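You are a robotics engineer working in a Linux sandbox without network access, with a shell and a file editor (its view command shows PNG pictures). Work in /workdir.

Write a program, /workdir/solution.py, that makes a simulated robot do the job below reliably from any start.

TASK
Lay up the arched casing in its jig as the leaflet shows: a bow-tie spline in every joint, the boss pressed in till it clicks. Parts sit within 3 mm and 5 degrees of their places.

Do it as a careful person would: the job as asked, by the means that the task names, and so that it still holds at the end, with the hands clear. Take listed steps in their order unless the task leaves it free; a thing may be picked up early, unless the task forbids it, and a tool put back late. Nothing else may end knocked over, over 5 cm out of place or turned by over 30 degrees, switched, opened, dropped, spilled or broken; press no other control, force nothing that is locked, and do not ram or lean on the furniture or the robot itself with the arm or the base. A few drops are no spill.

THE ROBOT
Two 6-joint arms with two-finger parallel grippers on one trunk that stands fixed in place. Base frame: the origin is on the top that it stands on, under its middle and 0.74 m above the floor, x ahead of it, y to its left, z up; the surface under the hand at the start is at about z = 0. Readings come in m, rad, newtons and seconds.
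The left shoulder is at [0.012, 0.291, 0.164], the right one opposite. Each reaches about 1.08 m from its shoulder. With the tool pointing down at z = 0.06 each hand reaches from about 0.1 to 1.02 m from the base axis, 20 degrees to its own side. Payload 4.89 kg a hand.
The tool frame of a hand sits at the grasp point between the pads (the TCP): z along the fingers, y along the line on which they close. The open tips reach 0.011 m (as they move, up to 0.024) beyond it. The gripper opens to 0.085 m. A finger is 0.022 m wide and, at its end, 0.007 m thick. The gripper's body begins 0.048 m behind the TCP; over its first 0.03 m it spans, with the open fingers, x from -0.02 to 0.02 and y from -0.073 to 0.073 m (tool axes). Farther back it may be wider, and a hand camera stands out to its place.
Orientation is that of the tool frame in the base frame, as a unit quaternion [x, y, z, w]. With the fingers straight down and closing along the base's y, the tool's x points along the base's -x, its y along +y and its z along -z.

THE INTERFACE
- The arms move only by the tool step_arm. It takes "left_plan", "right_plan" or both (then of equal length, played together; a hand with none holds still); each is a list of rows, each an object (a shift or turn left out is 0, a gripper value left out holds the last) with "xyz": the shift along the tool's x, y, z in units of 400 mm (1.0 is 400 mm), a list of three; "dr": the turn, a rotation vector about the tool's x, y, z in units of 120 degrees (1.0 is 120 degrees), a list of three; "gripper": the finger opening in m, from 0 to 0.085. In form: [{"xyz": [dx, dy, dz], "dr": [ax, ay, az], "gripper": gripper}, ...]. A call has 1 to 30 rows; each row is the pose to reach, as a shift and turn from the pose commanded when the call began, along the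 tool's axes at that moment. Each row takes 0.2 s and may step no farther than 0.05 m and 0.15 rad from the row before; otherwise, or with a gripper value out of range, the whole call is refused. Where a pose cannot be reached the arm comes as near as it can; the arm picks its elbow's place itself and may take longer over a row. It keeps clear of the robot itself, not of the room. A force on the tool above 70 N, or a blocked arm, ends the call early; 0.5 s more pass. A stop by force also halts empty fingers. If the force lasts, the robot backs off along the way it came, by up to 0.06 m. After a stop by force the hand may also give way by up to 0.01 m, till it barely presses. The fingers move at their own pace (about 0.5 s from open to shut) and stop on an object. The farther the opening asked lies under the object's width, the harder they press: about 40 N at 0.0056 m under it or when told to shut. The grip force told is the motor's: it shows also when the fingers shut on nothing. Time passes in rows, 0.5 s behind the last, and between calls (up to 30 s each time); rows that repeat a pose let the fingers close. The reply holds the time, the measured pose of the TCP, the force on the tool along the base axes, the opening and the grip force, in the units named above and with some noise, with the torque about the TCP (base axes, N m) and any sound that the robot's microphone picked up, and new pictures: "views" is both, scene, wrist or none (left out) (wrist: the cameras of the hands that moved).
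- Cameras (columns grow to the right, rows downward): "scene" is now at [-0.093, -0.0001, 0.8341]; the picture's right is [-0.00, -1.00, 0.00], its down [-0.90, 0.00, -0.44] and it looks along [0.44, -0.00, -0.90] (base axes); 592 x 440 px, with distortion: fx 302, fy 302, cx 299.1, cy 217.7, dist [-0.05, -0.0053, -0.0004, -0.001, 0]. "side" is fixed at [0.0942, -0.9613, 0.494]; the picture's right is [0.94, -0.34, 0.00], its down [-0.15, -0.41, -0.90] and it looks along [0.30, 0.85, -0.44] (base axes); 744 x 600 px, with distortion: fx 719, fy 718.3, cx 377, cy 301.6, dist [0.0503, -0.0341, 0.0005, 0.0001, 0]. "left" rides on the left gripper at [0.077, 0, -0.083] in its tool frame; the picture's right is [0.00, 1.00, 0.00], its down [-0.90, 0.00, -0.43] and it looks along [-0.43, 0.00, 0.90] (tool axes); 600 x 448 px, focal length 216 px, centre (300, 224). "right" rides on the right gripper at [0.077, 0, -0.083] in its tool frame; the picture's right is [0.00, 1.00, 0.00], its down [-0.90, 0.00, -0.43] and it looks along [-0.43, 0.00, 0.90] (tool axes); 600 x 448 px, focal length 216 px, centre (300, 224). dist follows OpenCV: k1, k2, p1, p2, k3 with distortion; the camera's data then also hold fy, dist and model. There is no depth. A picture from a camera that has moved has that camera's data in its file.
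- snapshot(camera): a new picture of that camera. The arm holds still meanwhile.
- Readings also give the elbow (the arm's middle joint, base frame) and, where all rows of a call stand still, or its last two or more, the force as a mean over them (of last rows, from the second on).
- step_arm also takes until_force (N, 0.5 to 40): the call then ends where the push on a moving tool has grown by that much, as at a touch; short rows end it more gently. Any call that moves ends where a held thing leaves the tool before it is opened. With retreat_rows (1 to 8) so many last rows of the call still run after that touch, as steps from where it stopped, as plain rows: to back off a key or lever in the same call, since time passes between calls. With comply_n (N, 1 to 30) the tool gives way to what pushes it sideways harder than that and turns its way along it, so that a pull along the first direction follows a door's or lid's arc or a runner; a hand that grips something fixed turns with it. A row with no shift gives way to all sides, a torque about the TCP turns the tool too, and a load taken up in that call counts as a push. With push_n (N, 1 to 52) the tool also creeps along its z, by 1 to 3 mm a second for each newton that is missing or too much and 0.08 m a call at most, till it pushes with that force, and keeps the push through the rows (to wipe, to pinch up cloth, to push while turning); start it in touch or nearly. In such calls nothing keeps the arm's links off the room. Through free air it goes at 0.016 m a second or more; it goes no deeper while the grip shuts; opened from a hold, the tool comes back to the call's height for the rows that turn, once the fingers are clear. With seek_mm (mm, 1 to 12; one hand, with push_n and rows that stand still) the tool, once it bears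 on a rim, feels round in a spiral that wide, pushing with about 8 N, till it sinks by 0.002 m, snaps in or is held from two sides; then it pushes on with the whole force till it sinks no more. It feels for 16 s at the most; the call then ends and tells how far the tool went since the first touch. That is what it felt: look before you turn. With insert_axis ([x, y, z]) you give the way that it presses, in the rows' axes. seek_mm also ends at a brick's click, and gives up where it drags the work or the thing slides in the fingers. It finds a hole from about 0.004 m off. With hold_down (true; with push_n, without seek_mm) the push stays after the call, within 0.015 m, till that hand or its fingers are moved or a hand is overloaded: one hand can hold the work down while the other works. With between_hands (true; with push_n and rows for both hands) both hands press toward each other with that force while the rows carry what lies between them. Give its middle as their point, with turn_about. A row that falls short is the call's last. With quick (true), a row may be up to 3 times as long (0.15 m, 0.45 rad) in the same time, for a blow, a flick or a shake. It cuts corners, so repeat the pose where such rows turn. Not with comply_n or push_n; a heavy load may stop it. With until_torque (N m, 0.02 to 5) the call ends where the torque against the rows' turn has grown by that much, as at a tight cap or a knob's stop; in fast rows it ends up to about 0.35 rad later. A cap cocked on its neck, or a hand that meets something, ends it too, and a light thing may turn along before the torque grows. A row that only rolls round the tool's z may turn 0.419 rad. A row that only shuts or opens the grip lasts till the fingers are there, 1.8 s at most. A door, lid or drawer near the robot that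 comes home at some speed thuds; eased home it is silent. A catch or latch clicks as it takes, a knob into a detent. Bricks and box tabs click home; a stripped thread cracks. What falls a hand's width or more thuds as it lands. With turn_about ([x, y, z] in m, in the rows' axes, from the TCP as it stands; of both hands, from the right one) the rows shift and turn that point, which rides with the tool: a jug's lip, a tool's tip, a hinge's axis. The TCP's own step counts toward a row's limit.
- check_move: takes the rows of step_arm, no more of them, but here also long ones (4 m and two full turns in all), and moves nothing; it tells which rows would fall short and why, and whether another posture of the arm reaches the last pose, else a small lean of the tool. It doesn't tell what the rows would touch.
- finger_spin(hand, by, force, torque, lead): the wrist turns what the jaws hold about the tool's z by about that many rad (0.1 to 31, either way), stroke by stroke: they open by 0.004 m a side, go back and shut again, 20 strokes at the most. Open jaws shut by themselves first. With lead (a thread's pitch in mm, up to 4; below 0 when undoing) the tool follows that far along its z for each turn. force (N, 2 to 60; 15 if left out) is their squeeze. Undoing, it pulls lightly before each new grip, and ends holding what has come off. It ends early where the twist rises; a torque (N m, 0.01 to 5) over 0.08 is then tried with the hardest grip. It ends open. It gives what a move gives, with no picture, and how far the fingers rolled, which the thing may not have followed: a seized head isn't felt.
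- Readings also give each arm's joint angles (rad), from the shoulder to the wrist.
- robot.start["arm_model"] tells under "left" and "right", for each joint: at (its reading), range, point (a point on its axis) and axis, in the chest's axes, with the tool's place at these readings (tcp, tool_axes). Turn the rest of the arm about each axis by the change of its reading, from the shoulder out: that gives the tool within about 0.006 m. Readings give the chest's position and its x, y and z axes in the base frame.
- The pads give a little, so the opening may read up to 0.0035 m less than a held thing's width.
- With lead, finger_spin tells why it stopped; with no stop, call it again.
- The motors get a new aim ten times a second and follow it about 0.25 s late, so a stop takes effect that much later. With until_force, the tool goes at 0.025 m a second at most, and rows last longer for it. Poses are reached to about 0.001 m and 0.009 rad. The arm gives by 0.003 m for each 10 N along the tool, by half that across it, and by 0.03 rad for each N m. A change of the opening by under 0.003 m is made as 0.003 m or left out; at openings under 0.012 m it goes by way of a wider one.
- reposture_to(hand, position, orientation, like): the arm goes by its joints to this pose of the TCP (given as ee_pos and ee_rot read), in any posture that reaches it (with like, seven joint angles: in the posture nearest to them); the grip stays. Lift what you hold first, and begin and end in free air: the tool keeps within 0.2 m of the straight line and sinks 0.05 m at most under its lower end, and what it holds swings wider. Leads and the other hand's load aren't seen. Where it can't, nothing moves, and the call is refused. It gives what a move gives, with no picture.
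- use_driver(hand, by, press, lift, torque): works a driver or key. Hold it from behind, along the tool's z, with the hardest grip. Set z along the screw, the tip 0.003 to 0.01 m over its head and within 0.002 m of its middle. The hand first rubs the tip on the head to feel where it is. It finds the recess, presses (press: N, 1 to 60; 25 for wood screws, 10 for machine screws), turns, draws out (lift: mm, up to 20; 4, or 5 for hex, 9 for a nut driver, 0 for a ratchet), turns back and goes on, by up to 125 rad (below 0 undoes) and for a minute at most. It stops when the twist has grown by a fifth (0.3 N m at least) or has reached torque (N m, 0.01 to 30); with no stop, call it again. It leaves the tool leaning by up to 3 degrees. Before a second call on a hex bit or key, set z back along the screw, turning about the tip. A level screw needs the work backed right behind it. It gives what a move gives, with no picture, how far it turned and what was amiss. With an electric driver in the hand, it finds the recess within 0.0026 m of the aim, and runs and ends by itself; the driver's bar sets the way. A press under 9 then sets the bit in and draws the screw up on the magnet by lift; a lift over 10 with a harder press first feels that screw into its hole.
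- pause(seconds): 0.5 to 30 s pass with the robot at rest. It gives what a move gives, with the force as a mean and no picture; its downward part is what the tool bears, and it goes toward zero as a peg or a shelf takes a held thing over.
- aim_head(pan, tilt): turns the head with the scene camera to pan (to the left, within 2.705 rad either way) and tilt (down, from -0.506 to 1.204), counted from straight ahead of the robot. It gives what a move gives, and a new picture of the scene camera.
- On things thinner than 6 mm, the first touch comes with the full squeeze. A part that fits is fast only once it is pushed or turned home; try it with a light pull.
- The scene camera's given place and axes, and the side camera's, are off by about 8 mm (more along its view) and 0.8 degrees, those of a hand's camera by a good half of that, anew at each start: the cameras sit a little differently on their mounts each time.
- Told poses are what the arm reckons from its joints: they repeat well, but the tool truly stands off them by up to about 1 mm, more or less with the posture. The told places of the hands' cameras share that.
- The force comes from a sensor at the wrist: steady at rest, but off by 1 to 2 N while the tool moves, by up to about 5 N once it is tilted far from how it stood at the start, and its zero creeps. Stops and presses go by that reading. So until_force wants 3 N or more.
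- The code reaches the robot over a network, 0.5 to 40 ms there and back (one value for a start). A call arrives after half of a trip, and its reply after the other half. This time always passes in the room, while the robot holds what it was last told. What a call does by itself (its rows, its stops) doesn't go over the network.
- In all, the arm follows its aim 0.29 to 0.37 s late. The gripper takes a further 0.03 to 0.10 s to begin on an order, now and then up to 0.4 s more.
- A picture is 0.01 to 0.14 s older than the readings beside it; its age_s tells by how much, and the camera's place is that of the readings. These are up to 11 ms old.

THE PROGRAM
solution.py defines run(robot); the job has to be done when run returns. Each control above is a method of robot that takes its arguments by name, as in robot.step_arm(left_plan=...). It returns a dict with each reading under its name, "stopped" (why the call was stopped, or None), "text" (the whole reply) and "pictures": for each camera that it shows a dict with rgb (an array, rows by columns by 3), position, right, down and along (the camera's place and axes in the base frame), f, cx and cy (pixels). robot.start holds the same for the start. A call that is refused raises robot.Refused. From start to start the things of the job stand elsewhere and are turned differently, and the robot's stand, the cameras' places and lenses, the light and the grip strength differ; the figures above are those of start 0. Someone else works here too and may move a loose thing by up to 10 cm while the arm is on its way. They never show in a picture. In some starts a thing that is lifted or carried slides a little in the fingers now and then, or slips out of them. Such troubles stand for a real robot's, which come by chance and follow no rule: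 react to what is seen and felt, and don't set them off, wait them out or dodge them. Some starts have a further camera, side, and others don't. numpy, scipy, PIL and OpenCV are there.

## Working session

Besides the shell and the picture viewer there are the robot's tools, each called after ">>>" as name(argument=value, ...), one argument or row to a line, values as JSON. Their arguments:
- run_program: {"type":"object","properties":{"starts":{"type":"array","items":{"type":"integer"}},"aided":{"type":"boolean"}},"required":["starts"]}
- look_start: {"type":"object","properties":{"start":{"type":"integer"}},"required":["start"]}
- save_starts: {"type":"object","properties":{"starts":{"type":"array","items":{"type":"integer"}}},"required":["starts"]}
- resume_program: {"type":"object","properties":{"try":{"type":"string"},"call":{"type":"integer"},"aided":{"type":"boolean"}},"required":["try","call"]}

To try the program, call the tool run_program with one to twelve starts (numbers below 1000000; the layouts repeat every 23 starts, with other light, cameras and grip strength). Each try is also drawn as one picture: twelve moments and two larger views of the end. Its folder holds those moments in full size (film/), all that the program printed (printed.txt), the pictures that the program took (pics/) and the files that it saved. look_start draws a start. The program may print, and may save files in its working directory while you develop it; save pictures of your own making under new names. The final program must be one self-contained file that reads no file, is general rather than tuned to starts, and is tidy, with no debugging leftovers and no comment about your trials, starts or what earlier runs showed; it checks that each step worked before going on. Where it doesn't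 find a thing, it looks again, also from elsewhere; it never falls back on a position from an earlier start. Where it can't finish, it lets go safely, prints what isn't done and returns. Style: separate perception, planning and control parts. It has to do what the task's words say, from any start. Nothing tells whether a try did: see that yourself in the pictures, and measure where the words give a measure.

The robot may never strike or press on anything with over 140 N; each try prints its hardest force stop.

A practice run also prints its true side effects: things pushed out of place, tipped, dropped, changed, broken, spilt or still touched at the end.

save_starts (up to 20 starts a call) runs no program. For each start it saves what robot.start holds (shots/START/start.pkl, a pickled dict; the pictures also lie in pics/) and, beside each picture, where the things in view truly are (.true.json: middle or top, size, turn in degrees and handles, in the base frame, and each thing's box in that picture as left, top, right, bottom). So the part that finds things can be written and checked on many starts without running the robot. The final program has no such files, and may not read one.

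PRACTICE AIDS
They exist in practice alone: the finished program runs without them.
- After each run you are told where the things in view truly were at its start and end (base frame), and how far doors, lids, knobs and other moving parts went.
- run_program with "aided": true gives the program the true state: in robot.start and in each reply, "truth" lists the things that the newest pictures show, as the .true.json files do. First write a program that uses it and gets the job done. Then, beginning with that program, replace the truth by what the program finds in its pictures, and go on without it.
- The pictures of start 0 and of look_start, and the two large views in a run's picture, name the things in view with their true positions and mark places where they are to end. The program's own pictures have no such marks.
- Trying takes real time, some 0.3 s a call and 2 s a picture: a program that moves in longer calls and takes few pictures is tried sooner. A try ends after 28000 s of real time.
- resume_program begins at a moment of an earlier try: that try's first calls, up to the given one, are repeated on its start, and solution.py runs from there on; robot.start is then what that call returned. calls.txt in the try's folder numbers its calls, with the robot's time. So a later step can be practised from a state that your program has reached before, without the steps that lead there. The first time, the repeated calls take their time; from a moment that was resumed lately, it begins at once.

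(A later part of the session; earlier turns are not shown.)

```bash
cd /workdir && cat src/50_plan.py src/60_control.py
```

```text
# ======================================================================================================
# Planning: free space, paths, viewpoints, and ways to pick a part up and put it down
# ======================================================================================================

PARKED = np.array([-2.85, 0.36, 0.32, 0.0, np.pi / 2, 0.0])
ROBOT_MARGIN = 0.04
STANDOFF = 0.06
RELEASE = 0.003
FASTEST = 0.049
LONGEST_DRAG = 0.13
TILTS = np.array([0, 10, -10, 20, -20, 30, -30, 38, -38, 45, -45, 52, -52, 60, -60]) * DEG
OWN_PAIRS = np.array([(a, b) for a in range(4, 12) for b in range(3)] + [(8, 3), (9, 3)]).T
MAST_LINK, MAST_RADIUS = np.array([[-0.08, 0, 0.1], [-0.13, 0, 0.85]]), 0.04


def segment_distance(a, b):
    """Least distances between line segments, given as arrays that end in (2 ends, 3 coordinates)."""
    u, v, w = a[..., 1, :] - a[..., 0, :], b[..., 1, :] - b[..., 0, :], a[..., 0, :] - b[..., 0, :]
    uu, uv, vv, uw, vw = ((p * q).sum(-1) for p, q in ((u, u), (u, v), (v, v), (u, w), (v, w)))
    s = np.clip((uv * vw - vv * uw) / np.maximum(uu * vv - uv ** 2, 1e-12), 0, 1)
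    t = np.clip((uv * s + vw) / np.maximum(vv, 1e-12), 0, 1)
    s = np.clip((uv * t - uw) / np.maximum(uu, 1e-12), 0, 1)
    return norm(w + s[..., None] * u - t[..., None] * v, axis=-1)


def surface_points(corners, spacing):
    """Points spread over the faces of an eight-cornered block."""
    shares = np.array(list(itertools.product(*(np.linspace(0, 1, int(side / spacing) + 2) for side in np.ptp(corners, 0)))))
    shares = shares[((shares == 0) | (shares == 1)).any(1)]
    return np.abs(shares[:, None] - box((1, 1, 1), (0, 0, 0))).prod(2) @ corners


@functools.lru_cache(maxsize=None)
def gripper_points(gap, spacing):
    """Points on the gripper: close-set on the fingers, sparser and with a margin on the rest."""
    blocks = gripper_blocks(gap)
    return np.vstack([surface_points(corners, spacing) for corners in blocks[:2]]
                     + [surface_points(box(corners.min(0) - 0.003, corners.max(0) + 0.003), 3 * spacing)
                        for corners in blocks[2:]])


class HeightMap:
    """How high things stand over each cell of the table and its surroundings."""
    CORNER, EXTENT = np.array([-0.6, -1.1]), np.array([1.7, 2.2])

    def __init__(self, cell, heights=None):
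        self.cell = cell
        self.heights = np.zeros((self.EXTENT / cell).astype(int)[::-1], np.float32) if heights is None else heights

    def add(self, corners, margin=0.0):
        outline = (corners[:, None, :2] + arc(margin, 0, 2 * np.pi, 8)).reshape(-1, 2)
        cells = (outline - self.CORNER) / self.cell
        left, top = np.maximum(cells.min(0).astype(int) - 1, 0)
        right, bottom = np.maximum(cells.max(0).astype(int) + 2, 0)
        region = self.heights[top:bottom, left:right]
        if region.size:
            patch = np.zeros_like(region)
            fill(patch, cells - (left, top), float(corners[:, 2].max() + margin))
            np.maximum(region, patch, out=region)

    def widened(self, margin, least):
        factor = round(0.005 / self.cell)
        heights = cv2.dilate(self.heights, np.ones((factor, factor), np.uint8))[::factor, ::factor]
        disc = cv2.getStructuringElement(cv2.MORPH_ELLIPSE, (2 * round(margin / 0.005) + 1,) * 2)
        return HeightMap(0.005, np.maximum(cv2.dilate(heights, disc) + 0.7 * margin, least))

    def clears(self, points):
        """For each batch of points, whether all of them are above the map."""
        cells = np.nan_to_num((points[..., :2] - self.CORNER) / self.cell + 0.5).astype(int)
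        cells = np.clip(cells, 0, np.array(self.heights.shape[::-1]) - 1)
        return (points[..., 2] > self.heights[cells[..., 1], cells[..., 0]] + 0.001).all(-1)


def sampled(hand, stops):
    """Postures through the stops, two to a row of the controller; None if some are out of reach."""
    postures = [stops[0][None]]
    for a, b in zip(stops, stops[1:]):
        arm = Arm(hand, np.linspace(a, b, 13))
        if not arm.reachable[1:].all():
            return None
        steps = inv(arm.tools[:-1]) @ arm.tools[1:]
        turns = np.arccos(np.clip((np.trace(steps, axis1=1, axis2=2) - 2) / 2, -1, 1))
        rows = np.ceil(12 * max(norm(steps[:, :3, 3], axis=1).max() / 0.045, turns.max() / 0.135,
                                np.abs(np.diff(arm.joints, axis=0)).max() / 0.2, 1e-3))
        postures.append(np.linspace(a, b, 2 * int(rows) + 1)[1:])
    return np.vstack(postures)


class Space:
    """Where one arm may go while the other is parked.

    target: a part that the fingers may come close to; away: a part to leave out because it is carried.
    """

    def __init__(self, world, hand, target=None, away=None):
        self.hand = hand
        self.other = Arm(HANDS[hand == "right"], PARKED)
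        self.tight = HeightMap(0.001)
        self.tight.heights += 0.12
        fill(self.tight.heights, (widened_table(world.table) - HeightMap.CORNER) / 0.001, 0.0)
        self.tight.add(box((world.table[:, 0].max() + 0.05, -1.1, 0), (1.1, 1.1, 0.6)))
        for thing in world.things(away):
            margin = 0.003 if thing in world.loose and thing is not target else 0.001 * (thing is world.jig)
            for corners in thing.blocks:
                self.tight.add(corners, margin)
        for corners in world.strays:
            self.tight.add(corners)
        for corners in MAST_FOOT + [block(arm_foot(h)[:2] + arc(0.076, 0, 2 * np.pi, 16), 0, 0.06) for h in HANDS]:
            self.tight.add(corners, 0.005)
        depth, height = LEAFLET.corners[1, 1:]
        for low, high in itertools.pairwise(np.linspace(0, 1, 21) ** 2):
            step = box((LEAFLET.low[0], low * depth, 0), (*LEAFLET.high[:2], high * height))
            self.tight.add(apply(world.leaflet.pose, step), 0.003 + 0.01 * low)
        self.wide, self.for_links = self.tight.widened(0.02, 0.036), self.tight.widened(0.065, 0.05)

    def robot_room(self, arm):
        """By how much each posture keeps more than the controller's margin from the robot itself."""
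        a, b = OWN_PAIRS
        own = segment_distance(arm.links[:, a], arm.links[:, b]) - Arm.RADII[a] - Arm.RADII[b]
        fixed, radii = np.vstack([self.other.links[0, :4], MAST_LINK[None]]), np.r_[Arm.RADII[:4], MAST_RADIUS]
        foreign = segment_distance(arm.links[:, 2:, None], fixed) - Arm.RADII[2:, None] - radii
        return np.minimum(own.min(1), foreign.min((1, 2))) - ROBOT_MARGIN

    def room(self, postures, gap, roomy=False, load=None):
        """The room to the robot itself at each posture; -1 if out of reach or too near something else."""
        arm = Arm(self.hand, postures, gap)
        room = np.where(arm.reachable, self.robot_room(arm), -1)
        links = arm.links[:, 2:7, :1] + np.linspace(0.25, 1, 6)[:, None] * np.diff(arm.links[:, 2:7], axis=2)
        room[~self.for_links.clears(links.reshape(len(room), -1, 3) - 0.035 * UP)] = -1
        points = gripper_points(round(gap, 4), 0.012 if roomy else 0.004)
        points = points if load is None else np.vstack([points, load])
        left = np.flatnonzero(room > -0.02)
        room[left[~(self.wide if roomy else self.tight).clears(apply(arm.tools[left], points))]] = -1
        return room

    def room_along(self, tools, gap):
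        """The least room on the straight ways out from some tool poses."""
        room, ways = np.ones(len(tools)), way_out(tools)
        for share in (0, 1, 0.15, 0.35, 0.65):
            left = np.flatnonzero(room > -0.02)
            if len(left):
                postures = posture_for(self.hand, moved(tools[left], share * STANDOFF * ways[left]))
                room[left] = np.minimum(room[left], self.room(postures, gap))
        return room

    def path(self, start, end, gap, load=None):
        """Tool poses that lead from one posture to another, by the simplest free way; None if there is none."""
        ends = Arm(self.hand, [start, end], gap)
        allowed = min(0.0, self.robot_room(ends).min() - 0.003)
        for stops in self._detours(start, end):
            postures = sampled(self.hand, [start, *stops, end])
            if postures is None:
                continue
            tools = Arm(self.hand, postures).tools
            near = (norm(apply(tools, np.eye(3)[:1] * 0.1)[:, None, 0] - apply(ends.tools, np.eye(3)[:1] * 0.1)[:, 0],
                         axis=2) < 0.07).any(1)
            if near.all() or (self.room(postures[~near], gap, True, load) > 0.004).all():
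                if (self.room(postures[near][1:], gap, False, load) > allowed).all():
                    return list(tools[2::2])
        return None

    @staticmethod
    def _detours(start, end):
        def lifted(posture, height, reach=None):
            return np.r_[posture[0], reach or posture[1], max(posture[2], height), posture[3:]]

        yield []
        for height in (0.11, 0.15, 0.22, 0.3, 0.4):
            yield [lifted(start, height), lifted(end, height)]
            for reach in (0.36, 0.5):
                yield [lifted(start, height, reach), lifted(end, height, reach)]
                yield [lifted(start, height), lifted(start, height, reach), lifted(end, height, reach), lifted(end, height)]
        random = np.random.default_rng(0)
        for spread in np.linspace(0.3, 1.2, 120):
            scale = spread * np.array([0.3, 0.1, 0.1, 0.4, 0.4, 0.3])
            yield [posture + scale * (random.normal(size=6) + [0, 0, 1.2, 0, 0, 0]) for posture in (start, end)]


def widened_table(table):
    return table + 0.08 * unit(table - table.mean(0))


def aimed(target, yaw, tilt, distance):
    """The tool pose whose camera sees a point from a distance, above the fingers in its picture."""
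    tool = flat(yaw=yaw) @ rigid(turn=(0, np.pi + tilt, 0))
    sight = tool[:3, :3] @ [-np.sin(0.2), 0, np.cos(0.2)]
    return moved(tool, target - distance * sight - tool[:3, :3] @ CAMERA_IN_TOOL[:3, 3])


def viewpoints(space, targets, distances, tilts):
    """The free postures, and their tool poses, from which the hand's camera sees one of the targets."""
    tools = np.array([aimed(target, yaw, tilt, distance) for target in targets for distance in distances
                      for tilt in tilts for yaw in np.arange(12) * np.pi / 6])
    postures = posture_for(space.hand, tools)
    free = space.room(postures, WIDEST, True) > 0.01
    return postures[free], tools[free]


def calibration_postures(space, jig):
    """Postures that show the jig from two distances, with the hand turned as many ways as it can be."""
    chosen = []
    targets = apply(jig.pose, np.array([[x, 0.06, JIG_TOP] for x in (-0.08, 0, 0.08)]))
    for k, roll in enumerate((-2.6, -1.3, 0.0, 1.3, 2.6)):
        postures, tools = viewpoints(space, targets, [(0.19, 0.29)[k % 2]], [0, -0.3])
        if len(postures):
            off_centre = norm(apply(tools, CAMERA_IN_TOOL[None, :3, 3])[:, 0, :2] - jig.middle[:2], axis=1)
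            chosen.append(postures[np.argmin(np.abs(postures[:, 5] - roll) + 5 * off_centre)])
    return chosen


def search_views(space, world):
    """Postures for the next look for missing parts, best first, each with its worth and the spots it shows."""
    weights = world.doubt / world.doubt.sum()
    random = np.random.default_rng(len(world.loose))
    targets = world.spots[random.choice(len(weights), 14, p=weights)]
    samples = world.spots[random.choice(len(weights), 250, p=weights)]
    postures, tools = viewpoints(space, targets, [0.3], [0, 0.5, -0.5])

    def shown(posture, tool, spots):
        camera = tool @ CAMERA_IN_TOOL
        local = apply(inv(camera), spots)
        rays = np.stack([spots, np.broadcast_to(camera[:3, 3], spots.shape)], 1)
        links = np.vstack([Arm(space.hand, posture).links[0, :3], space.other.links[0, :3]])
        framed = (np.abs(local[:, 0]) < 1.15 * local[:, 2]) & (np.abs(local[:, 1] + 0.35 * local[:, 2]) < 0.45 * local[:, 2])
        return framed & in_good_sight(camera[:3, 3], spots) & (segment_distance(rays[:, None], links) > 0.1).all(1)

    worth = np.array([shown(posture, tool, samples).mean() for posture, tool in zip(postures, tools)])
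    return [(worth[k], postures[k], shown(postures[k], tools[k], world.spots)) for k in np.argsort(-worth)[:5]]


def way_out(tools):
    """The direction in which the tool leaves a part: between straight up and back along itself."""
    return unit(UP - tools[..., :3, 2])


def squeeze_cost(room):
    return 400 * np.maximum(0.0, 0.008 - room)


def holds(part, end, floor, most_lean):
    """The ways to take a part so that the fingertips clear the ground now, and a floor once it has an end pose.

    Yields each grip with the tool's poses in the part's frame and their leans from the vertical.
    """
    ground = part.corners[:, 2].min() + 0.003 + part.raised * part.shape.sunk
    for grip in part.shape.grips:
        closing = grip.closing
        if max(abs(pose[2, :3] @ closing) for pose in (part.pose, end)) > 0.33:
            continue
        down = unit(closing * (part.pose[2, :3] @ closing) - part.pose[2, :3])
        tools, leans = [], []
        for y, tilt in itertools.product((closing, -closing), TILTS):
            z = np.cos(tilt) * down + np.sin(tilt) * np.cross(y, down)
            x = np.cross(y, z)
            sink = [-pose[2, :3] @ z for pose in (part.pose, end)]
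            if min(sink) < np.cos(most_lean):
                continue
            depth = min((pose[2] @ np.r_[grip.centre, 1] - PAD_HALF_WIDTH * abs(pose[2, :3] @ x) - height) / rate
                        for pose, height, rate in zip((part.pose, end), (ground, floor), sink))
            if depth > -0.0045:
                tools.append(np.vstack([np.c_[x, y, z, grip.centre + (min(depth, 0.01) - tip_reach(grip.width)) * z],
                                        [0, 0, 0, 1]]))
                leans.append(np.arccos(min(*sink, 1)))
        if tools:
            yield grip, np.array(tools), np.array(leans)


def presses(space, point, leans):
    """The tool poses, with their costs and cheapest first, that put the shut fingertips on a point from above."""
    yaws, leans = np.array(list(itertools.product(np.arange(12) * np.pi / 6, leans))).T
    tools = np.array([flat(*point, yaw) @ rigid(turn=(0, np.pi + lean, 0))
                      @ flat(PAD_HALF_WIDTH * np.sign(lean), 0, -tip_reach(0)) for yaw, lean in zip(yaws, leans)])
    room = space.room_along(moved(tools, 0.003 * UP), 0)
    costs = 6 * np.abs(leans) + squeeze_cost(room)
    return [(costs[k], tools[k]) for k in np.argsort(costs) if room[k] > 0]


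def free_spots(world, part):
    """Bare places on the table with room round them for a part and the fingers, with their costs, handiest first."""
    spots = world.spots[world.bare]
    room = np.min([footprint_distance(thing, spots) for thing in world.things(part) + [world.leaflet]]
                  + [norm(spots - corners.mean(0) * [1, 1, 0], axis=1) - 0.03 for corners in world.strays]
                  + [norm(spots, axis=1) - 0.14]
                  + [[cv2.pointPolygonTest(world.table, tuple(spot[:2]), True) for spot in spots]], 0) - part.shape.radius
    reach = np.min([norm(spots - arm_foot(hand), axis=1) for hand in HANDS], 0)
    way = norm(spots - part.middle * [1, 1, 0], axis=1)
    cost = 8 * way + 60 * np.maximum(0, 0.05 - room) + 20 * np.maximum(0, 0.33 - reach)
    cost[(room < 0.015) | (reach < 0.19) | (way < 0.03)] = np.inf
    return spots[np.argsort(cost)[:np.isfinite(cost).sum()]], np.sort(cost)[:np.isfinite(cost).sum()]


def spread_out(spots, costs, spacing, most):
    """The first few spots, with their costs, that keep a spacing from each other."""
    chosen = []
    while len(spots) and len(chosen) < most:
        chosen.append((spots[0], costs[0]))
        apart = norm(spots - spots[0], axis=1) > spacing
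        spots, costs = spots[apart], costs[apart]
    return chosen


# A way to move a part: the tool's pose in the part's frame, where the part goes, and the fingers' openings
# on it and before that. The kind is "seat" (into its slot), "shift" (to a free spot) or "drag" (fingers shut).
Carry = namedtuple("Carry", "cost kind hand hold goal width opening")


class Moves:
    """The ways in which one hand can move one part, each list cheapest first."""

    def __init__(self, world, hand, part):
        self.world, self.hand, self.part = world, hand, part
        self.beside, self.without = Space(world, hand, target=part), Space(world, hand, away=part)

    def to_slot(self, slot):
        if not self.part.upright:
            return []
        place = self.world.place_of(slot)
        goal = moved(place, slot.shape.proud * UP)
        picks = self._picks("seat", goal, place[2, 3] + slot.shape.sunk + 0.0025, 40 * DEG)
        return self._ending_at(picks[:16], [(goal @ flat(yaw=turn), 0) for turn in slot.shape.turns])

    def to_table(self, held=None):
        """The ways to a free spot, where the part ends no more tilted than it is; held: the carry under way, if any."""
        part, found = self.part, []
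        heading = np.arctan2(part.pose[1, 0], part.pose[0, 0])
        spots = spread_out(*free_spots(self.world, part), 0.05, 14)
        for rest in part.shape.rests:
            if spots and tilt_of(rest) < tilt_of(part.pose) + 40 * DEG:
                goals = [(flat(*spot, heading + turn) @ rest, cost + 0.3 * abs(turn) + 15 * tilt_of(rest))
                         for spot, cost in spots for turn in np.arange(-5, 7) * np.pi / 6]
                found += self._ending_at([held] if held else self._picks("shift", rest, 0.003, 62 * DEG)[:8], goals)
        return sorted(found, key=lambda carry: carry.cost)

    def by_dragging(self):
        part = self.part
        if part.raised or not part.upright:
            return []
        spots, costs = free_spots(self.world, part)
        shifts = spots - part.middle * [1, 1, 0]
        shares = np.linspace(0.1, 1, 10)[:, None]
        swept = part.corners + 0.002 * UP + shares[..., None] * shifts[:, None, None]
        free = (norm(shifts, axis=1) < LONGEST_DRAG) & self.without.tight.clears(swept).all(1)
        found = []
        for cost, tool in presses(self.beside, part.crown, np.arange(-4, 5) * 0.2)[:12]:
            for shift, spot_cost in spread_out(shifts[free], costs[free], 0.03, 6):
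                tools = moved(np.tile(tool, (11, 1, 1)), np.vstack([[0], shares]) * shift - 0.001 * UP)
                if min(self.without.room(posture_for(self.hand, tools), 0).min(),
                       self.without.room_along(tools[-1:], 0)[0]) > 0:
                    found.append(Carry(cost + spot_cost + 2, "drag", self.hand, inv(part.pose) @ moved(tool, 0.003 * UP),
                                       moved(part.pose, shift), 0, 0))
        return sorted(found, key=lambda carry: carry.cost)

    def has_room(self, carry):
        """Whether the fingers can come in round the part, and then shut on it, without touching anything else."""
        return self._pick_room((self.part.pose @ carry.hold)[None], carry.width, carry.opening)[0] > -0.002

    def _pick_room(self, tools, width, opening):
        room = self.beside.room_along(tools, opening)
        if (room > -0.002).any():
            room = np.minimum(room, self.without.room(posture_for(self.hand, tools), width))
        return room

    def _picks(self, kind, end, floor, most_lean):
        """The holds that the arm can reach, as carries without a goal yet."""
        found = []
        for grip, tools, leans in holds(self.part, end, floor, most_lean):
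            for spare, penalty in ((0.013, 0), (0.006, 1)):
                opening = min(grip.width + spare, WIDEST)
                room = self._pick_room(self.part.pose @ tools, grip.width, opening)
                costs = grip.cost + penalty + 6 * leans + squeeze_cost(room)
                found += [Carry(costs[k], kind, self.hand, tools[k], None, grip.width, opening)
                          for k in np.flatnonzero(room > 0)]
                tools, leans = tools[room <= 0], leans[room <= 0]
        return sorted(found, key=lambda carry: carry.cost)

    def _ending_at(self, picks, goals):
        """The carries that take these holds to these goals, which come with their costs."""
        found = []
        for carry in picks:
            tools = np.array([goal for goal, _ in goals]) @ carry.hold
            room = self.without.room_along(tools, carry.width + RELEASE)
            stretch = np.maximum(0, norm(tools[:, :3, 3] - arm_foot(self.hand), axis=1) - 0.7)
            costs = carry.cost + squeeze_cost(room) + 10 * stretch
            found += [carry._replace(cost=costs[k] + goals[k][1], goal=goals[k][0]) for k in np.flatnonzero(room > 0)]
        return sorted(found, key=lambda carry: carry.cost)


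def alike(a, b):
    return norm(a[:3, 3] - b[:3, 3]) < 0.006 and norm(turn_between(a, b)) < 4 * DEG


def settled_hold(before, planned):
    """The hold after the fingers have shut: they centre and square the part, but do not move it along the pads."""
    slip = inv(planned) @ before
    return planned @ rigid(slip[:3, 3] * [1, 0, 1], turn_between(np.eye(4), slip) * [0, 1, 0])


# ======================================================================================================
# Control: turning poses into the robot's rows
# ======================================================================================================

class Driver:
    """Moves the hands through given tool poses, and keeps what they were last told and what was heard."""
    SHIFT_UNIT, TURN_UNIT, ROWS_PER_CALL = 0.4, 120 * DEG, 20

    def __init__(self, robot):
        self.robot, self.reading, self.sounds = robot, robot.start, []
        self.told = {hand: self.tool(hand) for hand in HANDS}

    def tool(self, hand):
        return rigid(self.reading[f"{hand}_ee_pos"], Rotation.from_quat(self.reading[f"{hand}_ee_rot"]).as_rotvec())

    def posture(self, hand):
        return posture_for(hand, self.tool(hand))

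    def gap(self, hand):
        return float(np.clip(self.reading[f"{hand}_finger_gap"], 0, WIDEST))

    def holding(self, hand):
        return self.gap(hand) > 0.006 and self.reading[f"{hand}_gripper_force"] > 5

    def picture(self, camera):
        return self.robot.snapshot(camera=camera)["pictures"][camera]

    def aim_head(self, pan, tilt):
        return self.robot.aim_head(pan=pan, tilt=tilt)["pictures"]["scene"]

    def can_reach(self, hand, tools):
        return "fall short" not in self.robot.check_move(**self._plan(hand, tools))["text"]

    def _plan(self, hand, tools, gap=None):
        rows = [{"xyz": (np.round((inv(self.told[hand]) @ tool)[:3, 3], 4) / self.SHIFT_UNIT).tolist(),
                 "dr": (turn_between(self.told[hand], tool) / self.TURN_UNIT).tolist()} for tool in tools]
        return {f"{hand}_plan": rows if gap is None else [dict(row, gripper=float(gap)) for row in rows]}

    def _steps(self, hand, goals, step):
        """Poses that lead straight from goal to goal, no more than a step apart."""
        tools = [self.told[hand]]
        for goal in goals:
            start = tools[-1]
            rows = int(max(norm(goal[:3, 3] - start[:3, 3]) / step, norm(turn_between(start, goal)) / 0.148)) + 1
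            tools += [blend(start, goal, (k + 1) / rows) for k in range(rows)]
        return tools[1:]

    def move(self, hand, goals, step=0.02, gap=None, **options):
        """Go straight from pose to pose, at most a step per row; True if the last was reached without a stop."""
        tools = self._steps(hand, goals, step)
        for first in range(0, len(tools), self.ROWS_PER_CALL):
            rows = tools[first:first + self.ROWS_PER_CALL]
            self.reading = self.robot.step_arm(**self._plan(hand, rows, gap), **options)
            self.sounds += re.findall(r"snap|click|pop", "".join(re.findall(r"heard:.*", self.reading["text"])))
            tool = self.tool(hand)
            arrived = norm(tool[:3, 3] - rows[-1][:3, 3]) < 0.004 and norm(turn_between(tool, rows[-1])) < 0.04
            if self.reading["stopped"] or not arrived:
                self.told[hand] = tool
                return False
            self.told[hand] = blend(rows[-1], tool, 0.25)
        return True

    def align(self, hand, goal):
        """Go to a nearby pose, and correct what the arm misses it by."""
        self.move(hand, [goal])
        for _ in range(2):
            miss = goal[:3, 3] - self.tool(hand)[:3, 3]
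            if norm(miss[:2]) < 0.0006 or norm(miss) > 0.004:
                break
            self.move(hand, [moved(self.told[hand], 0.6 * miss)])

    def fingers(self, hand, gap):
        """Open or shut the fingers, again if a stop halts them; returns the opening that they come to."""
        if not self.move(hand, [self.told[hand]], gap=gap):
            self.move(hand, [self.told[hand]], gap=gap)
        return self.gap(hand)

    def press(self, hand, force, rows=4, slide=None, **options):
        """Push straight down with a force for some rows, and then keep the push through a slide, if one is given."""
        tool = self.told[hand]
        goals = [tool] * rows + ([] if slide is None else [moved(tool, slide)])
        self.move(hand, goals, 0.01, push_n=force, insert_axis=(-tool[2, :3]).tolist(), **options)
        self.told[hand] = self.tool(hand)
```

```bash
cd /workdir && cat src/70_job.py src/90_dev.py
```

```text
# ======================================================================================================
# The job
# ======================================================================================================

class Setback(Exception):
    """A step did not work, and may be tried again in another way."""


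class Stuck(Exception):
    """The job cannot go on."""


class Scout:
    """Takes one hand at a time about the table, with the other parked, and keeps the map up to date."""
    HEAD_AIMS = ((0.0, 1.11), (0.3, 1.0), (-0.3, 1.0), (0.0, 0.85))
    JIG_VIEWS = np.array([[x, y, JIG_TOP] for x, y in ((0.12, 0), (0.12, 0.15), (-0.12, 0.15), (-0.12, 0))])

    def __init__(self, driver):
        self.driver, self.world, self.hand = driver, None, None
        self.mounts = {camera: np.eye(4) for camera in HANDS + ("scene",)}

    # ---- moving about --------------------------------------------------------------------------------

    def withdraw_from_start(self):
        """Raise both hands above everything, and fold the arms away."""
        for hand in HANDS:
            start = self.driver.posture(hand)
            raised = np.r_[start[:2], max(start[2], 0.33), start[3:]]
            folded = np.r_[start[0], PARKED[1], 0.38, PARKED[3:5], start[5]]
            postures = sampled(hand, [start, raised, folded, PARKED])
            if postures is None or not self.driver.move(hand, Arm(hand, postures).tools[2::2], FASTEST, WIDEST):
                raise Stuck(f"the {hand} arm cannot be folded away")

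    def use(self, hand):
        """Make a hand the working one, or none, parking the other."""
        if self.hand not in (None, hand) and not self.travel(PARKED):
            raise Setback(f"the {self.hand} arm cannot get out of the way")
        self.hand = hand

    def travel(self, posture, gap=WIDEST, load=None):
        """Bring the working hand to a posture through free space; load: the points of a part that it carries."""
        driver, hand = self.driver, self.hand
        for _ in range(3):
            path = Space(self.world, hand).path(driver.posture(hand), posture, gap, load)
            if path and driver.move(hand, path + path[-1:], FASTEST, gap if load is None else None):
                return True
            if load is not None and not driver.holding(hand):
                break
            self.back_off(0.03, until_force=15)
        return False

    def back_off(self, distance=STANDOFF, **options):
        """Leave a part or a place: first straight up, then along the tool's way out."""
        tool = self.driver.told[self.hand]
        self.driver.move(self.hand, [moved(tool, 0.006 * UP), moved(tool, distance * way_out(tool))], 0.015, **options)

    # ---- looking -------------------------------------------------------------------------------------

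    def arms(self):
        return [Arm(hand, self.driver.posture(hand), self.driver.gap(hand)) for hand in HANDS]

    def view(self, camera, picture=None, arms=None):
        blocks = [corners for arm in arms or self.arms() for corners in robot_blocks(arm, camera)]
        return View(picture or self.driver.picture(camera), self.mounts[camera], blocks + MAST_FOOT + [MAST])

    def look(self):
        """Take a picture with the working hand and bring the map up to date."""
        view = self.view(self.hand)
        self.world.read_close_view(view, self.hand)
        return view

    def look_at(self, point):
        """Look down on a point, from another side than the hand faces now."""
        for hand in sorted(HANDS, key=lambda hand: hand != self.hand):
            postures, tools = viewpoints(Space(self.world, hand), [point], [0.2], [0, -0.3, 0.3])
            turns = np.array([norm(turn_between(self.driver.tool(hand), tool)) for tool in tools])
            for posture in postures[np.argsort(np.abs(turns - 1))[:2]]:
                self.use(hand)
                if self.travel(posture):
                    return self.look()
        raise Setback("a place cannot be looked at")

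    def survey(self):
        """Find the table, the jig and the leaflet from the head, then measure the jig with both hands."""
        for pan, tilt in self.HEAD_AIMS:
            picture = self.driver.aim_head(pan, tilt)
            view = self.view("scene", picture)
            blue = view.table_warmth()
            table = None if blue is None else find_table(view, blue)
            jig, leaflet = (None if table is None else find(view, blue, table) for find in (find_jig, find_leaflet))
            if jig and leaflet:
                break
        else:
            raise Stuck("the jig or the leaflet was not found")
        self.world = World(table, jig, leaflet)
        arms = self.arms()
        shots = [(hand, shot) for hand in HANDS[::-1] for shot in self._calibrate_hand(hand)]
        for reaches in ((12, 8, 5, 3), (3, 2, 2)):
            self.mounts["scene"] = calibrate([view], self.mounts["scene"], self.world.jig, 1e-5, reaches)[0]
            view = self.view("scene", picture, arms)
        self.world = World(find_table(view, blue), self.world.jig, find_leaflet(view, blue, table) or leaflet)
        self.world.read_overview(view)
        for hand, shot in shots:
            self.world.read_close_view(self.view(hand, *shot), hand)
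        self._search_table(14)

    def _calibrate_hand(self, hand):
        """Learn how a hand's camera sits on its mount; returns the pictures taken for it."""
        self.use(hand)
        jig, shots = self.world.jig, []
        for posture in calibration_postures(Space(self.world, hand), jig):
            if self.travel(posture):
                shots.append((self.driver.picture(hand), self.arms()))
        if len(shots) < 3:
            raise Stuck(f"the {hand} hand cannot get a look at the jig")
        for reaches in ((20, 14, 10, 6, 4), (4, 3, 2, 2)):
            views = [self.view(hand, *shot) for shot in shots]
            self.mounts[hand], jig.pose, support = calibrate(views, self.mounts[hand], jig, 0.02, reaches)
        if support < 0.45:
            raise Stuck(f"the {hand} hand's camera does not make out the jig")
        return shots

    def find_missing(self, last_seen):
        """Look for the parts that are not on the map: where one was last seen, all over the table, and on the jig."""
        world = self.world
        if last_seen is not None:
            self._search_about(last_seen * [1, 1, 0] + JIG_TOP * UP)
        if world.lacking():
            self.use(None)
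            world.read_overview(self.view("scene"))
            self._search_table(5)
        for point in apply(world.jig.pose, self.JIG_VIEWS):
            self._search_about(point)
        self._search_table(8)

    def _search_about(self, point):
        views = [self.look_at(point) for _ in range(2) if self.world.lacking()]
        for shape in self.world.lacking():
            self.world.find_on_jig(views, shape, point)

    def _search_table(self, looks):
        """Look with the hands wherever a part is most likely to lie, till all are known."""
        for _ in range(looks):
            if not self.world.lacking():
                return
            options = [(worth * (1 if hand == self.hand else 0.5), hand, posture, shown) for hand in HANDS
                       for worth, posture, shown in search_views(Space(self.world, hand), self.world)]
            for _, hand, posture, shown in sorted(options, key=lambda option: -option[0]):
                self.use(hand)
                if self.travel(posture):
                    self.look()
                    self.world.doubt[shown] *= 0.4
                    break


class Joiner(Scout):
    """Fills the slots one by one.

    load: the part in the fingers, as it lay before, and its carry; tried: the tool poses used for the present slot.
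    """
    TRIES_PER_SLOT = 20

    def __init__(self, driver):
        super().__init__(driver)
        self.load, self.tried, self.last_seen = None, [], None

    def assemble(self):
        self.withdraw_from_start()
        self.survey()
        for slot in self.world.slots:
            self.fill(slot)

    def fill(self, slot):
        """Bring a part into a slot, by way of a free spot on the table if it cannot be taken there directly."""
        self.tried, trouble = [], "no way to it was found"
        for _ in range(self.TRIES_PER_SLOT):
            try:
                if self.load:
                    self.put_aside()
                if self.last_seen is not None or not any(part.shape is slot.shape for part in self.world.loose):
                    last_seen, self.last_seen = self.last_seen, None
                    self.find_missing(last_seen)
                part, carry = self.choose(slot)
                if carry.kind == "drag":
                    self.drag(part, carry)
                elif carry.kind == "shift":
                    self.take(part, carry)
                    self.set_down(carry.goal)
                else:
                    self.take(part, carry)
                    self.seat(slot)
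            except Setback as setback:
                trouble = setback
            if slot.part:
                return
        raise Stuck(f"at the {slot.name}, {trouble}")

    def choose(self, slot):
        """The cheapest untried carry that brings a part into a slot, or else to a better place; with its part."""
        parts = [part for part in self.world.loose if part.shape is slot.shape]
        if not parts:
            raise Setback(f"no {slot.shape.name} was found")
        all_moves = [Moves(self.world, hand, part) for part in parts for hand in HANDS]
        for direct in (True, False):
            options = []
            for moves in all_moves:
                way = norm(moves.part.middle - self.driver.tool(moves.hand)[:3, 3])
                extra = 0.9 * (moves.hand != self.hand) + 0.5 * way - 20 * moves.part.raised
                for carries in [moves.to_slot(slot)] if direct else [moves.to_table(), moves.by_dragging()]:
                    carry = self._first_untried(carries, moves.part.pose)
                    options += [(carry.cost + extra, moves.part, carry)] if carry else []
            if options:
                return min(options, key=lambda option: option[0])[1:]
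        self.tried = []
        for part in parts:
            self.look_at(part.middle)
        raise Setback(f"no {slot.shape.name} can be reached")

    def _first_untried(self, carries, *poses):
        for carry in carries:
            tools = [pose @ carry.hold for pose in (carry.goal, *poses)]
            if not any(hand == carry.hand and alike(tool, other) for hand, other in self.tried for tool in tools):
                return carry
        return None

    # ---- picking up and putting down -----------------------------------------------------------------

    def hover(self, tool, gap):
        """Bring the hand to where it can go straight in to a tool pose."""
        load = self.load and apply(inv(self.load[1].hold), self.load[0].shape.corners)
        arrived = self.travel(posture_for(self.hand, moved(tool, STANDOFF * way_out(tool))), gap, load)
        self.check_load()
        if not arrived or not self.driver.can_reach(self.hand, [moved(tool, 0.03 * way_out(tool)), tool]):
            self.tried.append((self.hand, tool))
            raise Setback("the hand cannot get there")

    def check_load(self):
        """Notice if the carried part has left the fingers."""
        if self.load and not self.driver.holding(self.hand):
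            self.lose(self.load[0].shape, self.driver.tool(self.hand)[:3, 3])
            self.back_off(0.04)
            raise Setback("a part slipped out of the fingers")

    def lose(self, shape, last_seen):
        self.load, self.last_seen = None, last_seen
        self.world.upset.add(shape)

    def approach(self, part, carry):
        """Look at a part from close by, then bring the fingers to it; returns the part as it is known now."""
        driver, hand = self.driver, carry.hand
        self.use(hand)
        self.hover(part.pose @ carry.hold, carry.opening)
        self.tried.append((hand, part.pose @ carry.hold))
        self.look()
        seen = self.world.same_part(part)
        if seen is None:
            self.last_seen = part.middle
            raise Setback("a part is not where it was")
        if not Moves(self.world, hand, seen).has_room(carry):
            raise Setback("there is no room for the fingers")
        tool = seen.pose @ carry.hold
        driver.move(hand, [moved(tool, 0.035 * way_out(tool))])
        if not driver.move(hand, [tool], until_force=8):
            self.give_up_on(seen, "the fingers met something")
        return seen

    def give_up_on(self, part, reason):
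        """Leave a part that did not feel as expected, and see how it lies."""
        self.back_off()
        self.world.upset.add(part.shape)
        self.last_seen = part.middle
        self.look()
        raise Setback(reason)

    def take(self, part, carry):
        """Grip a part and lift it."""
        part = self.approach(part, carry)
        hold = settled_hold(inv(part.pose) @ self.driver.tool(self.hand), carry.hold)
        if abs(self.driver.fingers(self.hand, 0) - carry.width) > 0.004:
            self.driver.fingers(self.hand, carry.opening)
            self.give_up_on(part, "the fingers did not shut on the part")
        self.world.loose.remove(part)
        self.load = part, carry._replace(hold=hold)
        self.back_off()
        self.check_load()

    def let_go(self):
        """Open the fingers as far as there is room, and leave the carried part; returns its pose as felt."""
        self.check_load()
        (_, carry), self.load = self.load, None
        tool = self.driver.tool(self.hand)
        roomy = Space(self.world, self.hand).room_along(moved(tool, 0.002 * UP)[None], carry.opening)[0] > 0
        self.driver.fingers(self.hand, carry.opening if roomy else carry.width + RELEASE)
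        self.back_off()
        return tool @ inv(carry.hold)

    def set_down(self, goal):
        """Stand the carried part on the table, and see how it stands."""
        part, carry = self.load
        tool = goal @ carry.hold
        self.hover(tool, carry.width)
        self.driver.move(self.hand, [moved(tool, 0.03 * way_out(tool))])
        self.driver.move(self.hand, [moved(tool, 0.003 * UP), moved(tool, -0.005 * UP)], until_force=5)
        self.let_go()
        self.expect(Thing(part.shape, goal))

    def put_aside(self):
        """Be rid of a part that could not be seated as it is held."""
        part, carry = self.load
        carry = self._first_untried(Moves(self.world, self.hand, part).to_table(carry))
        self.set_down(carry.goal if carry else part.pose)

    def expect(self, part):
        """Put a part on the map where the hand has left it, and check it."""
        self.world.loose.append(part)
        self.world.upset.add(part.shape)
        self.last_seen = part.middle
        self.look()

    def drag(self, part, carry):
        """Slide a part over the table, with the shut fingertips pressing on its top."""
        part = self.approach(part, carry)
        start = self.driver.tool(self.hand)[:3, 3]
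        self.driver.press(self.hand, 5, 6, slide=(carry.goal - part.pose)[:3, 3] * [1, 1, 0])
        shift = (self.driver.tool(self.hand)[:3, 3] - start) * [1, 1, 0]
        self.back_off()
        self.world.loose.remove(part)
        self.expect(Thing(part.shape, moved(part.pose, shift)))

    # ---- seating -------------------------------------------------------------------------------------

    def seat(self, slot):
        """Put the carried part into its slot, and check that it sits there."""
        driver, hand, shape = self.driver, self.hand, slot.shape
        part, carry = self.load
        lift = flat(z=shape.proud)
        hold = inv(self.world.place_of(slot) @ lift) @ carry.goal @ carry.hold
        driver.sounds.clear()
        for _ in range(3):
            self.hover(self.world.place_of(slot) @ lift @ hold, carry.width)
            view = self.view(hand)
            hold = measure_hold(view, driver.tool(hand), shape, hold, carry.width)
            if hold is None:
                raise Setback("the part cannot be made out in the fingers")
            self.load = part, carry._replace(hold=hold)
            goal = self.world.goal_for(view, slot, Thing(shape, driver.tool(hand) @ inv(hold)))
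            if goal is None:
                raise Setback("the slot cannot be made out")
            tool = goal @ lift @ hold
            if Space(self.world, hand).room_along(moved(tool, 0.002 * UP)[None], carry.width)[0] < -0.002:
                raise Setback("the part has shifted too far in the fingers")
            if self.insert(shape, goal @ lift, hold):
                break
            self.back_off()
        else:
            raise Setback("the part does not go in")
        felt = self.let_go()
        if shape is BOSS and self.click_in(Thing(shape, felt)):
            slot.part = Thing(shape, self.world.place_of(slot))
        else:
            self.confirm(slot, felt)

    def insert(self, shape, goal, hold):
        """Lower a part into its place by feel; True if it went all the way."""
        driver, hand = self.driver, self.hand

        def at(outward, above):
            return goal @ flat(0, outward, above) @ hold

        def offset():
            return (inv(goal) @ driver.tool(hand) @ inv(hold))[:3, 3]

        entry = shape.sunk - shape.proud + 0.0025
        if shape is SEGMENT:
            # A segment is a wedge: brought in from outside the arch, it clears its neighbours and lines them up.
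            driver.move(hand, [at(0.01, THICK + 0.008)])
            if not driver.move(hand, [at(0.01, entry), at(0, entry)], until_force=8) and offset()[1] > 0.002:
                return False
        else:
            driver.move(hand, [at(0, entry + 0.012)])
        driver.align(hand, at(0, entry))
        driver.move(hand, [at(0, -0.001)], 0.003, until_force=10)
        self.check_load()
        if offset()[2] > 0.0015:
            driver.press(hand, 10)
        if offset()[2] > 0.0015:
            driver.press(hand, 12, seek_mm=3)
            if shape is SEGMENT:
                driver.move(hand, [moved(driver.told[hand], -offset()[0] * goal[:3, 0])], until_force=5)
        return offset()[2] < 0.0025

    def click_in(self, boss):
        """Press the boss home with the shut fingertips; True if it clicked."""
        driver, hand = self.driver, self.hand
        options = presses(Space(self.world, hand), boss.crown, [0, 0.15, -0.15])
        if options and not self._clicked():
            _, tool = min(options, key=lambda option: option[0] + 0.3 * norm(turn_between(option[1], driver.told[hand])))
            driver.fingers(hand, 0)
            self.hover(tool, 0)
            driver.move(hand, [moved(tool, 0.012 * UP)])
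            driver.align(hand, moved(tool, 0.004 * UP))
            for force in (35, 50):
                if not self._clicked():
                    driver.press(hand, force, 12)
            self.back_off()
        return self._clicked()

    def _clicked(self):
        return bool(self.driver.sounds) and self.driver.sounds[-1] != "pop"

    def confirm(self, slot, felt):
        """See whether a part sits in its slot, from a second side if the first picture leaves doubt."""
        part, seated = self.world.inspect(self.view(self.hand), slot, felt)
        if not seated:
            part, seated = self.world.inspect(self.look_at(felt[:3, 3]), slot, felt)
        if seated:
            slot.part = part
        elif part:
            self.world.loose.append(part)
            raise Setback("the part does not sit in its slot")
        else:
            self.lose(slot.shape, felt[:3, 3])
            raise Setback("the part is not seen in its slot")

    # ---- ending --------------------------------------------------------------------------------------

    def wind_up(self):
        """Put down whatever is still held, and fold the arms away."""
        for _ in range(3):
            try:
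                if self.load:
                    self.put_aside()
                return self.use(None)
            except Setback:
                continue
        if self.load:
            self.driver.move(self.hand, [moved(self.driver.told[self.hand], -0.3 * UP)], until_force=5)
            self.driver.fingers(self.hand, self.load[1].opening)
            self.back_off()


def run(robot):
    joiner = Joiner(Driver(robot))
    for step in (joiner.assemble, joiner.wind_up):
        try:
            step()
        except (Setback, Stuck, robot.Refused) as reason:
            print(f"Stopped: {reason}.")
    slots = joiner.world.slots if joiner.world else make_slots()
    missing = [slot.name for slot in slots if not slot.part]
    print("Not done: " + ", ".join(missing) + "." if missing else "The casing is laid up, and the boss is home.")


# ---------------------------------------------------------------- development recorder (not in the final file)
import pickle, sys, time, traceback
np.set_printoptions(precision=1, suppress=True, linewidth=200)
_LOG, _CALLS, _LINES = [], [0], []


def _say(*a):
    line = ' '.join(str(x) for x in (f'#{_CALLS[0]}',) + a)
    _LINES.append(line)
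    if _ECHO[0]: print(line, flush=True)
_ECHO = [False]
_SABOTAGE = 0


def _pose(T):
    return f"({T[0,3]*1000:.1f},{T[1,3]*1000:.1f},{T[2,3]*1000:.1f} yaw{np.degrees(np.arctan2(T[1,0],T[0,0])):.1f} tilt{np.degrees(np.arccos(np.clip(T[2,2],-1,1))):.1f})"


def _d(a, b):
    return f"{(inv(a) @ b)[:3,3]*1000}mm {np.degrees(turn_between(a, b))}deg"


class _Rec:
    def __init__(s, r):
        s.r, s.start, s.Refused, s.last = r, r.start, r.Refused, r.start
        s.rng = np.random.default_rng(int(r.start['pictures']['scene']['rgb'].sum()))
        _LOG.append(('start', {}, s._strip(r.start)))

    @staticmethod
    def _strip(rep):
        out = dict(rep)
        out['pictures'] = {c: dict(p, rgb=cv2.imencode('.png', np.ascontiguousarray(p['rgb']))[1]) for c, p in (rep.get('pictures') or {}).items()}
        return out

    def __getattr__(s, name):
        def call(**kw):
            _CALLS[0] += 1
            if name == 'step_arm' and _SABOTAGE and not _ECHO[0] and len(kw) == 1:
                (key, rows), = kw.items(); h = key[:-5]; last = s.last
                g = last[h + '_finger_gap']; p = _SABOTAGE * (0.25 if g > 0.04 else 2 if 0.023 < g < 0.03 else 1)
                if last[h + '_gripper_force'] > 10 and g > 0.008 and len(rows) > 4 and last[h + '_ee_pos'][2] > 0.07 and s.rng.random() < p and _TROUBLE.count('SAB') < 7:
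                    n = int(s.rng.integers(len(rows) // 3, len(rows))); _say('SABOTAGE'); _TROUBLE.append('SAB')
                    rows = rows + rows[-1:] * max(0, n + 6 - len(rows))
                    kw = {key: [dict(r, gripper=0.085 if k < n + 2 else 0.0) if k >= n else r for k, r in enumerate(rows)]}
            rep = getattr(s.r, name)(**kw)
            if name == 'step_arm': s.last = rep
            if not _ECHO[0]: _LOG.append((name, kw, s._strip(rep)))
            extra = [l for l in rep['text'].split('\n') if l and not l.startswith(('left_', 'right_', 'chest', 'head', 'clock', 'right joints', 'left joints', 'stops so far'))]
            if name == 'step_arm' and (extra or rep['stopped']) or name == 'check_move' and 'short' in rep['text']:
                h = 'left' if 'left_plan' in kw else 'right'
                _say('   ', name, {k: v for k, v in kw.items() if 'plan' not in k and k != 'insert_axis'}, [e.replace('the force on the tool changed by as much as was asked', 'TOUCH').split('; the commanded')[0] for e in extra], rep.get(h + '_ee_pos'), rep.get(h + '_ft_force'), rep.get(h + '_finger_gap'))
            return rep
        return call


def _spy(owner, name, show, before=None):
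    f = owner[name] if isinstance(owner, dict) else getattr(owner, name)
    def g(*a, **k):
        if before and before(*a, **k): _say(before(*a, **k))
        r = f(*a, **k)
        t = show and show(r, *a, **k)
        if t: _say(t)
        return r
    if isinstance(owner, dict): owner[name] = g
    else: setattr(owner, name, g)


_G = globals()
_spy(_G, 'calibrate', lambda r, v, m, j, s, reaches: reaches[0] < 6 and f"calibrate n{len(v)} {_d(np.eye(4), r[0])} jig {_pose(r[1])} support {r[2]:.2f}")
_spy(_G, 'measure_hold', lambda r, v, t, s, h, w: f"  hold {'NONE' if r is None else _d(h, r)}")
_spy(World, 'goal_for', lambda r, w, v, s, c: f"  goal {'NONE' if r is None else _d(w.jig.pose @ s.pose, r)}")
_spy(World, 'inspect', lambda r, w, v, s, g: f"  inspect {s.name} {'NONE' if r[0] is None else _d(w.jig.pose @ s.pose, r[0].pose)} {r[1]}")
_spy(Scout, 'look', lambda r, j: f"  look {j.hand} {len(j.world.loose)} known, lacking {[s.name for s in j.world.lacking()]} strays {len(j.world.strays)}")
_spy(Joiner, 'choose', lambda r, j, s: f"{r[1].kind.upper()} {r[0].shape.name} {_pose(r[0].pose)} {r[1].hand} w{r[1].width} cost {r[1].cost:.1f} lean {np.degrees(np.arccos(min(1, -(r[0].pose @ r[1].hold)[2, 2]))):.0f} -> {_pose(r[1].goal)}")
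_spy(Joiner, 'insert', lambda r, j, s, g, h: f"  insert {r} {_d(g, j.driver.tool(j.hand) @ inv(h))}")
_spy(Joiner, 'fill', None, lambda j, s: f"== {s.name} t={j.driver.reading['clock']}")
_spy(Joiner, 'set_down', None, lambda j, g: f"  set down at {_pose(g)}")
_spy(Scout, 'travel', lambda r, *a, **k: not r and '  TRAVEL FAILED')
_spy(Scout, 'find_missing', None, lambda j, p: j.world.lacking() and f"FIND MISSING {[s.name for s in j.world.lacking()]} {p}")
_spy(World, 'find_on_jig', lambda r, w, v, s, c: f"  on jig {s.name}: {s not in w.lacking() and _pose(w.loose[-1].pose)}")
_TROUBLE = []
def _setback(s, text): _say('SETBACK', text); _TROUBLE.append(f'#{_CALLS[0]} {text}'); Exception.__init__(s, text)
Setback.__init__ = _setback
_run = run


def run(robot):
    t0 = time.time()
    try:
        _run(_Rec(robot))
    except Exception:
        _say(traceback.format_exc()); print(traceback.format_exc()[-1200:])
    finally:
        if not _ECHO[0]:
            pickle.dump(_LOG, open('calls.pkl', 'wb'))
            open('log.txt', 'w').write('\n'.join(_LINES) + '\n')
            print(_CALLS[0], 'calls', round(time.time() - t0), 's real', round(time.process_time()), 's cpu', '; '.join(t.replace('a part slipped out of the fingers', 'slip') for t in _TROUBLE)[:400])
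```

```bash
cd /workdir/dev && cat t_plan.py t_onjig.py lk.py edit.py lg.sh; ls
```

```text
from t_parts import *
import sys
def world_of(s):
    jig,L,l=J[s]; jy=(jig-(l-L))[1,3]; jx=(jig-(l-L))[0,3]
    tb=np.float32([[-.095,jy-.6],[.77,jy-.6],[.77,jy+.6],[-.095,jy+.6]])
    W=World(tb,Thing(JIG,flat(0.256 if jx>.24 else jx,jy,0,-90*DEG)),Thing(LEAFLET,L))
    for t in truth.things(s):
        sh=NAME.get(t['name'][:3])
        if sh: W.loose.append(Thing(sh,flat(*t['centre'][:2],0,t['yaw']*DEG)@flat(0,-sh.centre[1])))
    W.bare=np.min([footprint_distance(t,W.spots) for t in W.things()],0)>0.005
    return W
def lean(T): return int(np.degrees(np.arccos(min(1,-T[2,2]))).round())
class D:
    def tool(s,h): return Arm(h,cur[h]).tools[0]
if __name__=='__main__':
  for s in map(int,sys.argv[1:]):
    W=world_of(s); t0=time.time(); out=[]; cur={h:PARKED for h in HANDS}; job=Joiner(D()); job.world=W
    def no(p): raise Setback('x')
    job.look_at=no
    def paths(p,c):
        sp=Space(W,c.hand); a=p.pose@c.hold; b=c.goal@c.hold; A,B=(posture_for(c.hand,moved(T,STANDOFF*way_out(T))) for T in (a,b))
        p1=sp.path(cur[c.hand],A,c.opening); p2=c.kind=='drag' or Space(W,c.hand,away=p).path(A,B,c.width,apply(inv(c.hold),p.shape.corners))
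        for h in HANDS: cur[h]=PARKED
        cur[c.hand]=B; job.hand=c.hand
        return ('' if p1 else '!P1')+('' if p2 else '!P2')+(f'^{max(lean(t) for t in p2)}' if p2 and p2 is not True and max(lean(t) for t in p2)>60 else '')
    for slot in W.slots:
        for k in range(4):
            try: p,c=job.choose(slot)
            except Setback:
                p=[p for p in W.loose if p.shape is slot.shape][0]; out.append(f"<<NO {slot.name} {p.middle[:2].round(2)}>>"); break
            t=paths(p,c)
            if c.kind=='seat':
                if c.cost>2.5 or t: out.append(f"{slot.shape.name[:3]}{c.hand[0]}{lean(c.goal@c.hold)}:{c.cost:.0f}"+t)
                break
            out.append(f"[{c.kind} {slot.shape.name[:3]} {p.middle[:2].round(2)}>{c.goal[:2,3].round(2)} {c.hand[0]}{lean(c.goal@c.hold)}:{c.cost:.0f}{t}]"); p.pose=c.goal
        else: out.append(f'<<LOOP {slot.name}>>')
        W.loose.remove(p); p.pose=W.place_of(slot); slot.part=p
    print(s,round(time.time()-t0),' '.join(out),flush=True)
from lk import *
import time
def test(run,k1,k2,shape,centre=None,show=None):
    _,v1,_,_=get(run,k1); w,v2,h,t=get(run,k2); shape=SH[shape]
    w.loose=[p for p in w.loose if not (p.shape is shape and (p.raised or not p.upright))]; n=len(w.loose)
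    centre=v2.on_plane(np.array([[300,150.]]),JIG_TOP)[0] if centre is None else centre
    t0=time.time(); w.find_on_jig([v1,v2],shape,centre); p=w.loose[-1] if len(w.loose)>n else None
    tr=p and min(t,key=lambda x:norm(p.middle-x['centre']))
    print(run,k1,k2,round(time.time()-t0,1),'s',p and ((p.middle*1000).round(),round(np.degrees(tilt_of(p.pose))),'true',np.round(np.array(tr['centre'])*1000),tr['tilt']),flush=True)
    if show is not None and p:
        for v in (v1,v2):
            c=np.clip(v.project(p.middle[None])[0].astype(int),50,v.size-50); im=cv2.resize(rgb(v)[c[1]-50:c[1]+50,c[0]-50:c[0]+50],None,fx=2,fy=2); draw(im,v,p,z=2,o=c-50); show.append(im)
if __name__=='__main__':
    ks=[k for k in looks('12:19') if k>=356]; show=[]
    test('12:16',100,102,'impost',show=show); test('12:16',104,106,'impost',show=show)
    for a,b in list(zip(ks,ks[1:]))[::2]: test('12:19',a,b,'spline',show=show)
    sheet(show[:24],6)
import sys; sys.path.insert(0,'/workdir/dev')
from rec import *
from sol import *
SH={s.name:s for s in PART_SHAPES}
def world(st):
    w=World(st['table'],Thing(JIG,st['jig']),Thing(LEAFLET,st['leaflet']))
    for s,p in zip(w.slots,st['slots']): s.part=None if p is None else Thing(s.shape,p.copy())
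    w.loose=[Thing(SH[n],p.copy(),d) for n,p,d in st['loose']]; w.upset={SH[n] for n in st['upset']}; w.blue={k:list(v) for k,v in st['blue'].items()}; w.bare=st['bare'].copy()
    return w
_C={}
def looks(run): return {l['k']:l for l in pickle.load(open(f'/workdir/dev/data/looks_{run}.pkl','rb'))}
def get(run,k):
    if run not in _C: _C.clear(); _C[run]=(load(run),looks(run))
    log,L=_C[run]; l=L[k]; j=k-1
    while log[j][0]!='step_arm': j-=1
    class R: start=log[j][2]
    s=Scout(Driver(R)); s.mounts[l['hand']]=l['mount']; rep=unpack(log[k][2])
    return world(l['state']),s.view(l['hand'],rep['pictures'][l['hand']]),l['hand'],rep.get('truth',[])
def rgb(view): return np.clip(view.light**(1/2.2)-10,0,255).astype(np.uint8).copy()
def draw(img,view,thing,col=(0,255,0),z=1,o=(0,0)):
    cv2.polylines(img,np.round((view.project(apply(thing.pose,thing.shape.edges))+0.5-o)*z*16).astype(np.int32),False,col,1,cv2.LINE_AA,4)
def sheet(ims,n,name='a'):
    ims=list(ims)
    while len(ims)%n: ims.append(ims[0]*0)
    cv2.imwrite(f'/workdir/view/{name}.png',np.vstack([np.hstack(ims[i:i+n]) for i in range(0,len(ims),n)])[...,::-1])
def sub(path, *pairs):
    path = path if path.startswith('/') else '/workdir/src/' + path
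    s = open(path).read()
    for a, b in pairs:
        assert s.count(a) == 1, (path, a, s.count(a))
        s = s.replace(a, b)
    open(path, 'w').write(s)
#!/bin/bash
# lg.sh run start from to [width]
awk -v a=$3 -v b=$4 '{n=substr($1,2)+0; if (n>=a && n<=b) print}' /workdir/runs/$(printf %03d $1)_start$2/log.txt | sed 's/stopped in row/row/; s/the \(left\|right\) tool went since the first touch/went/; s/ tool (.*->/ ->/; s/it sank and bears again, or is held from two sides/SANK/; s/  */ /g' | cut -c1-${5:-190}
avg.py
calls.py
col.py
collect.py
data
drops.py
ds.py
edit.py
epi.py
fitjig.py
fitparts.py
geo.py
grab.py
hist.py
jigfit.pkl
jigs.pkl
layouts.py
lg.sh
lib0.py
lib1.py
lk.py
mounts.pkl
near.py
ortho.py
ov.py
pic.py
probe.py
probefit.py
rec.py
replay.py
slides.py
sol.py
src_v10
src_v11
stick.py
t2.py
t_bias.py
t_boss.py
t_calib.py
t_fitedges.py
t_fitmodel.py
t_hold.py
t_hold2.py
t_onjig.py
t_parts.py
t_plan.py
t_ref.py
t_ref2.py
t_scene.py
t_stray.py
t_stray2.py
t_upset.py
t_upset2.py
t_wedge.py
truth.py
```

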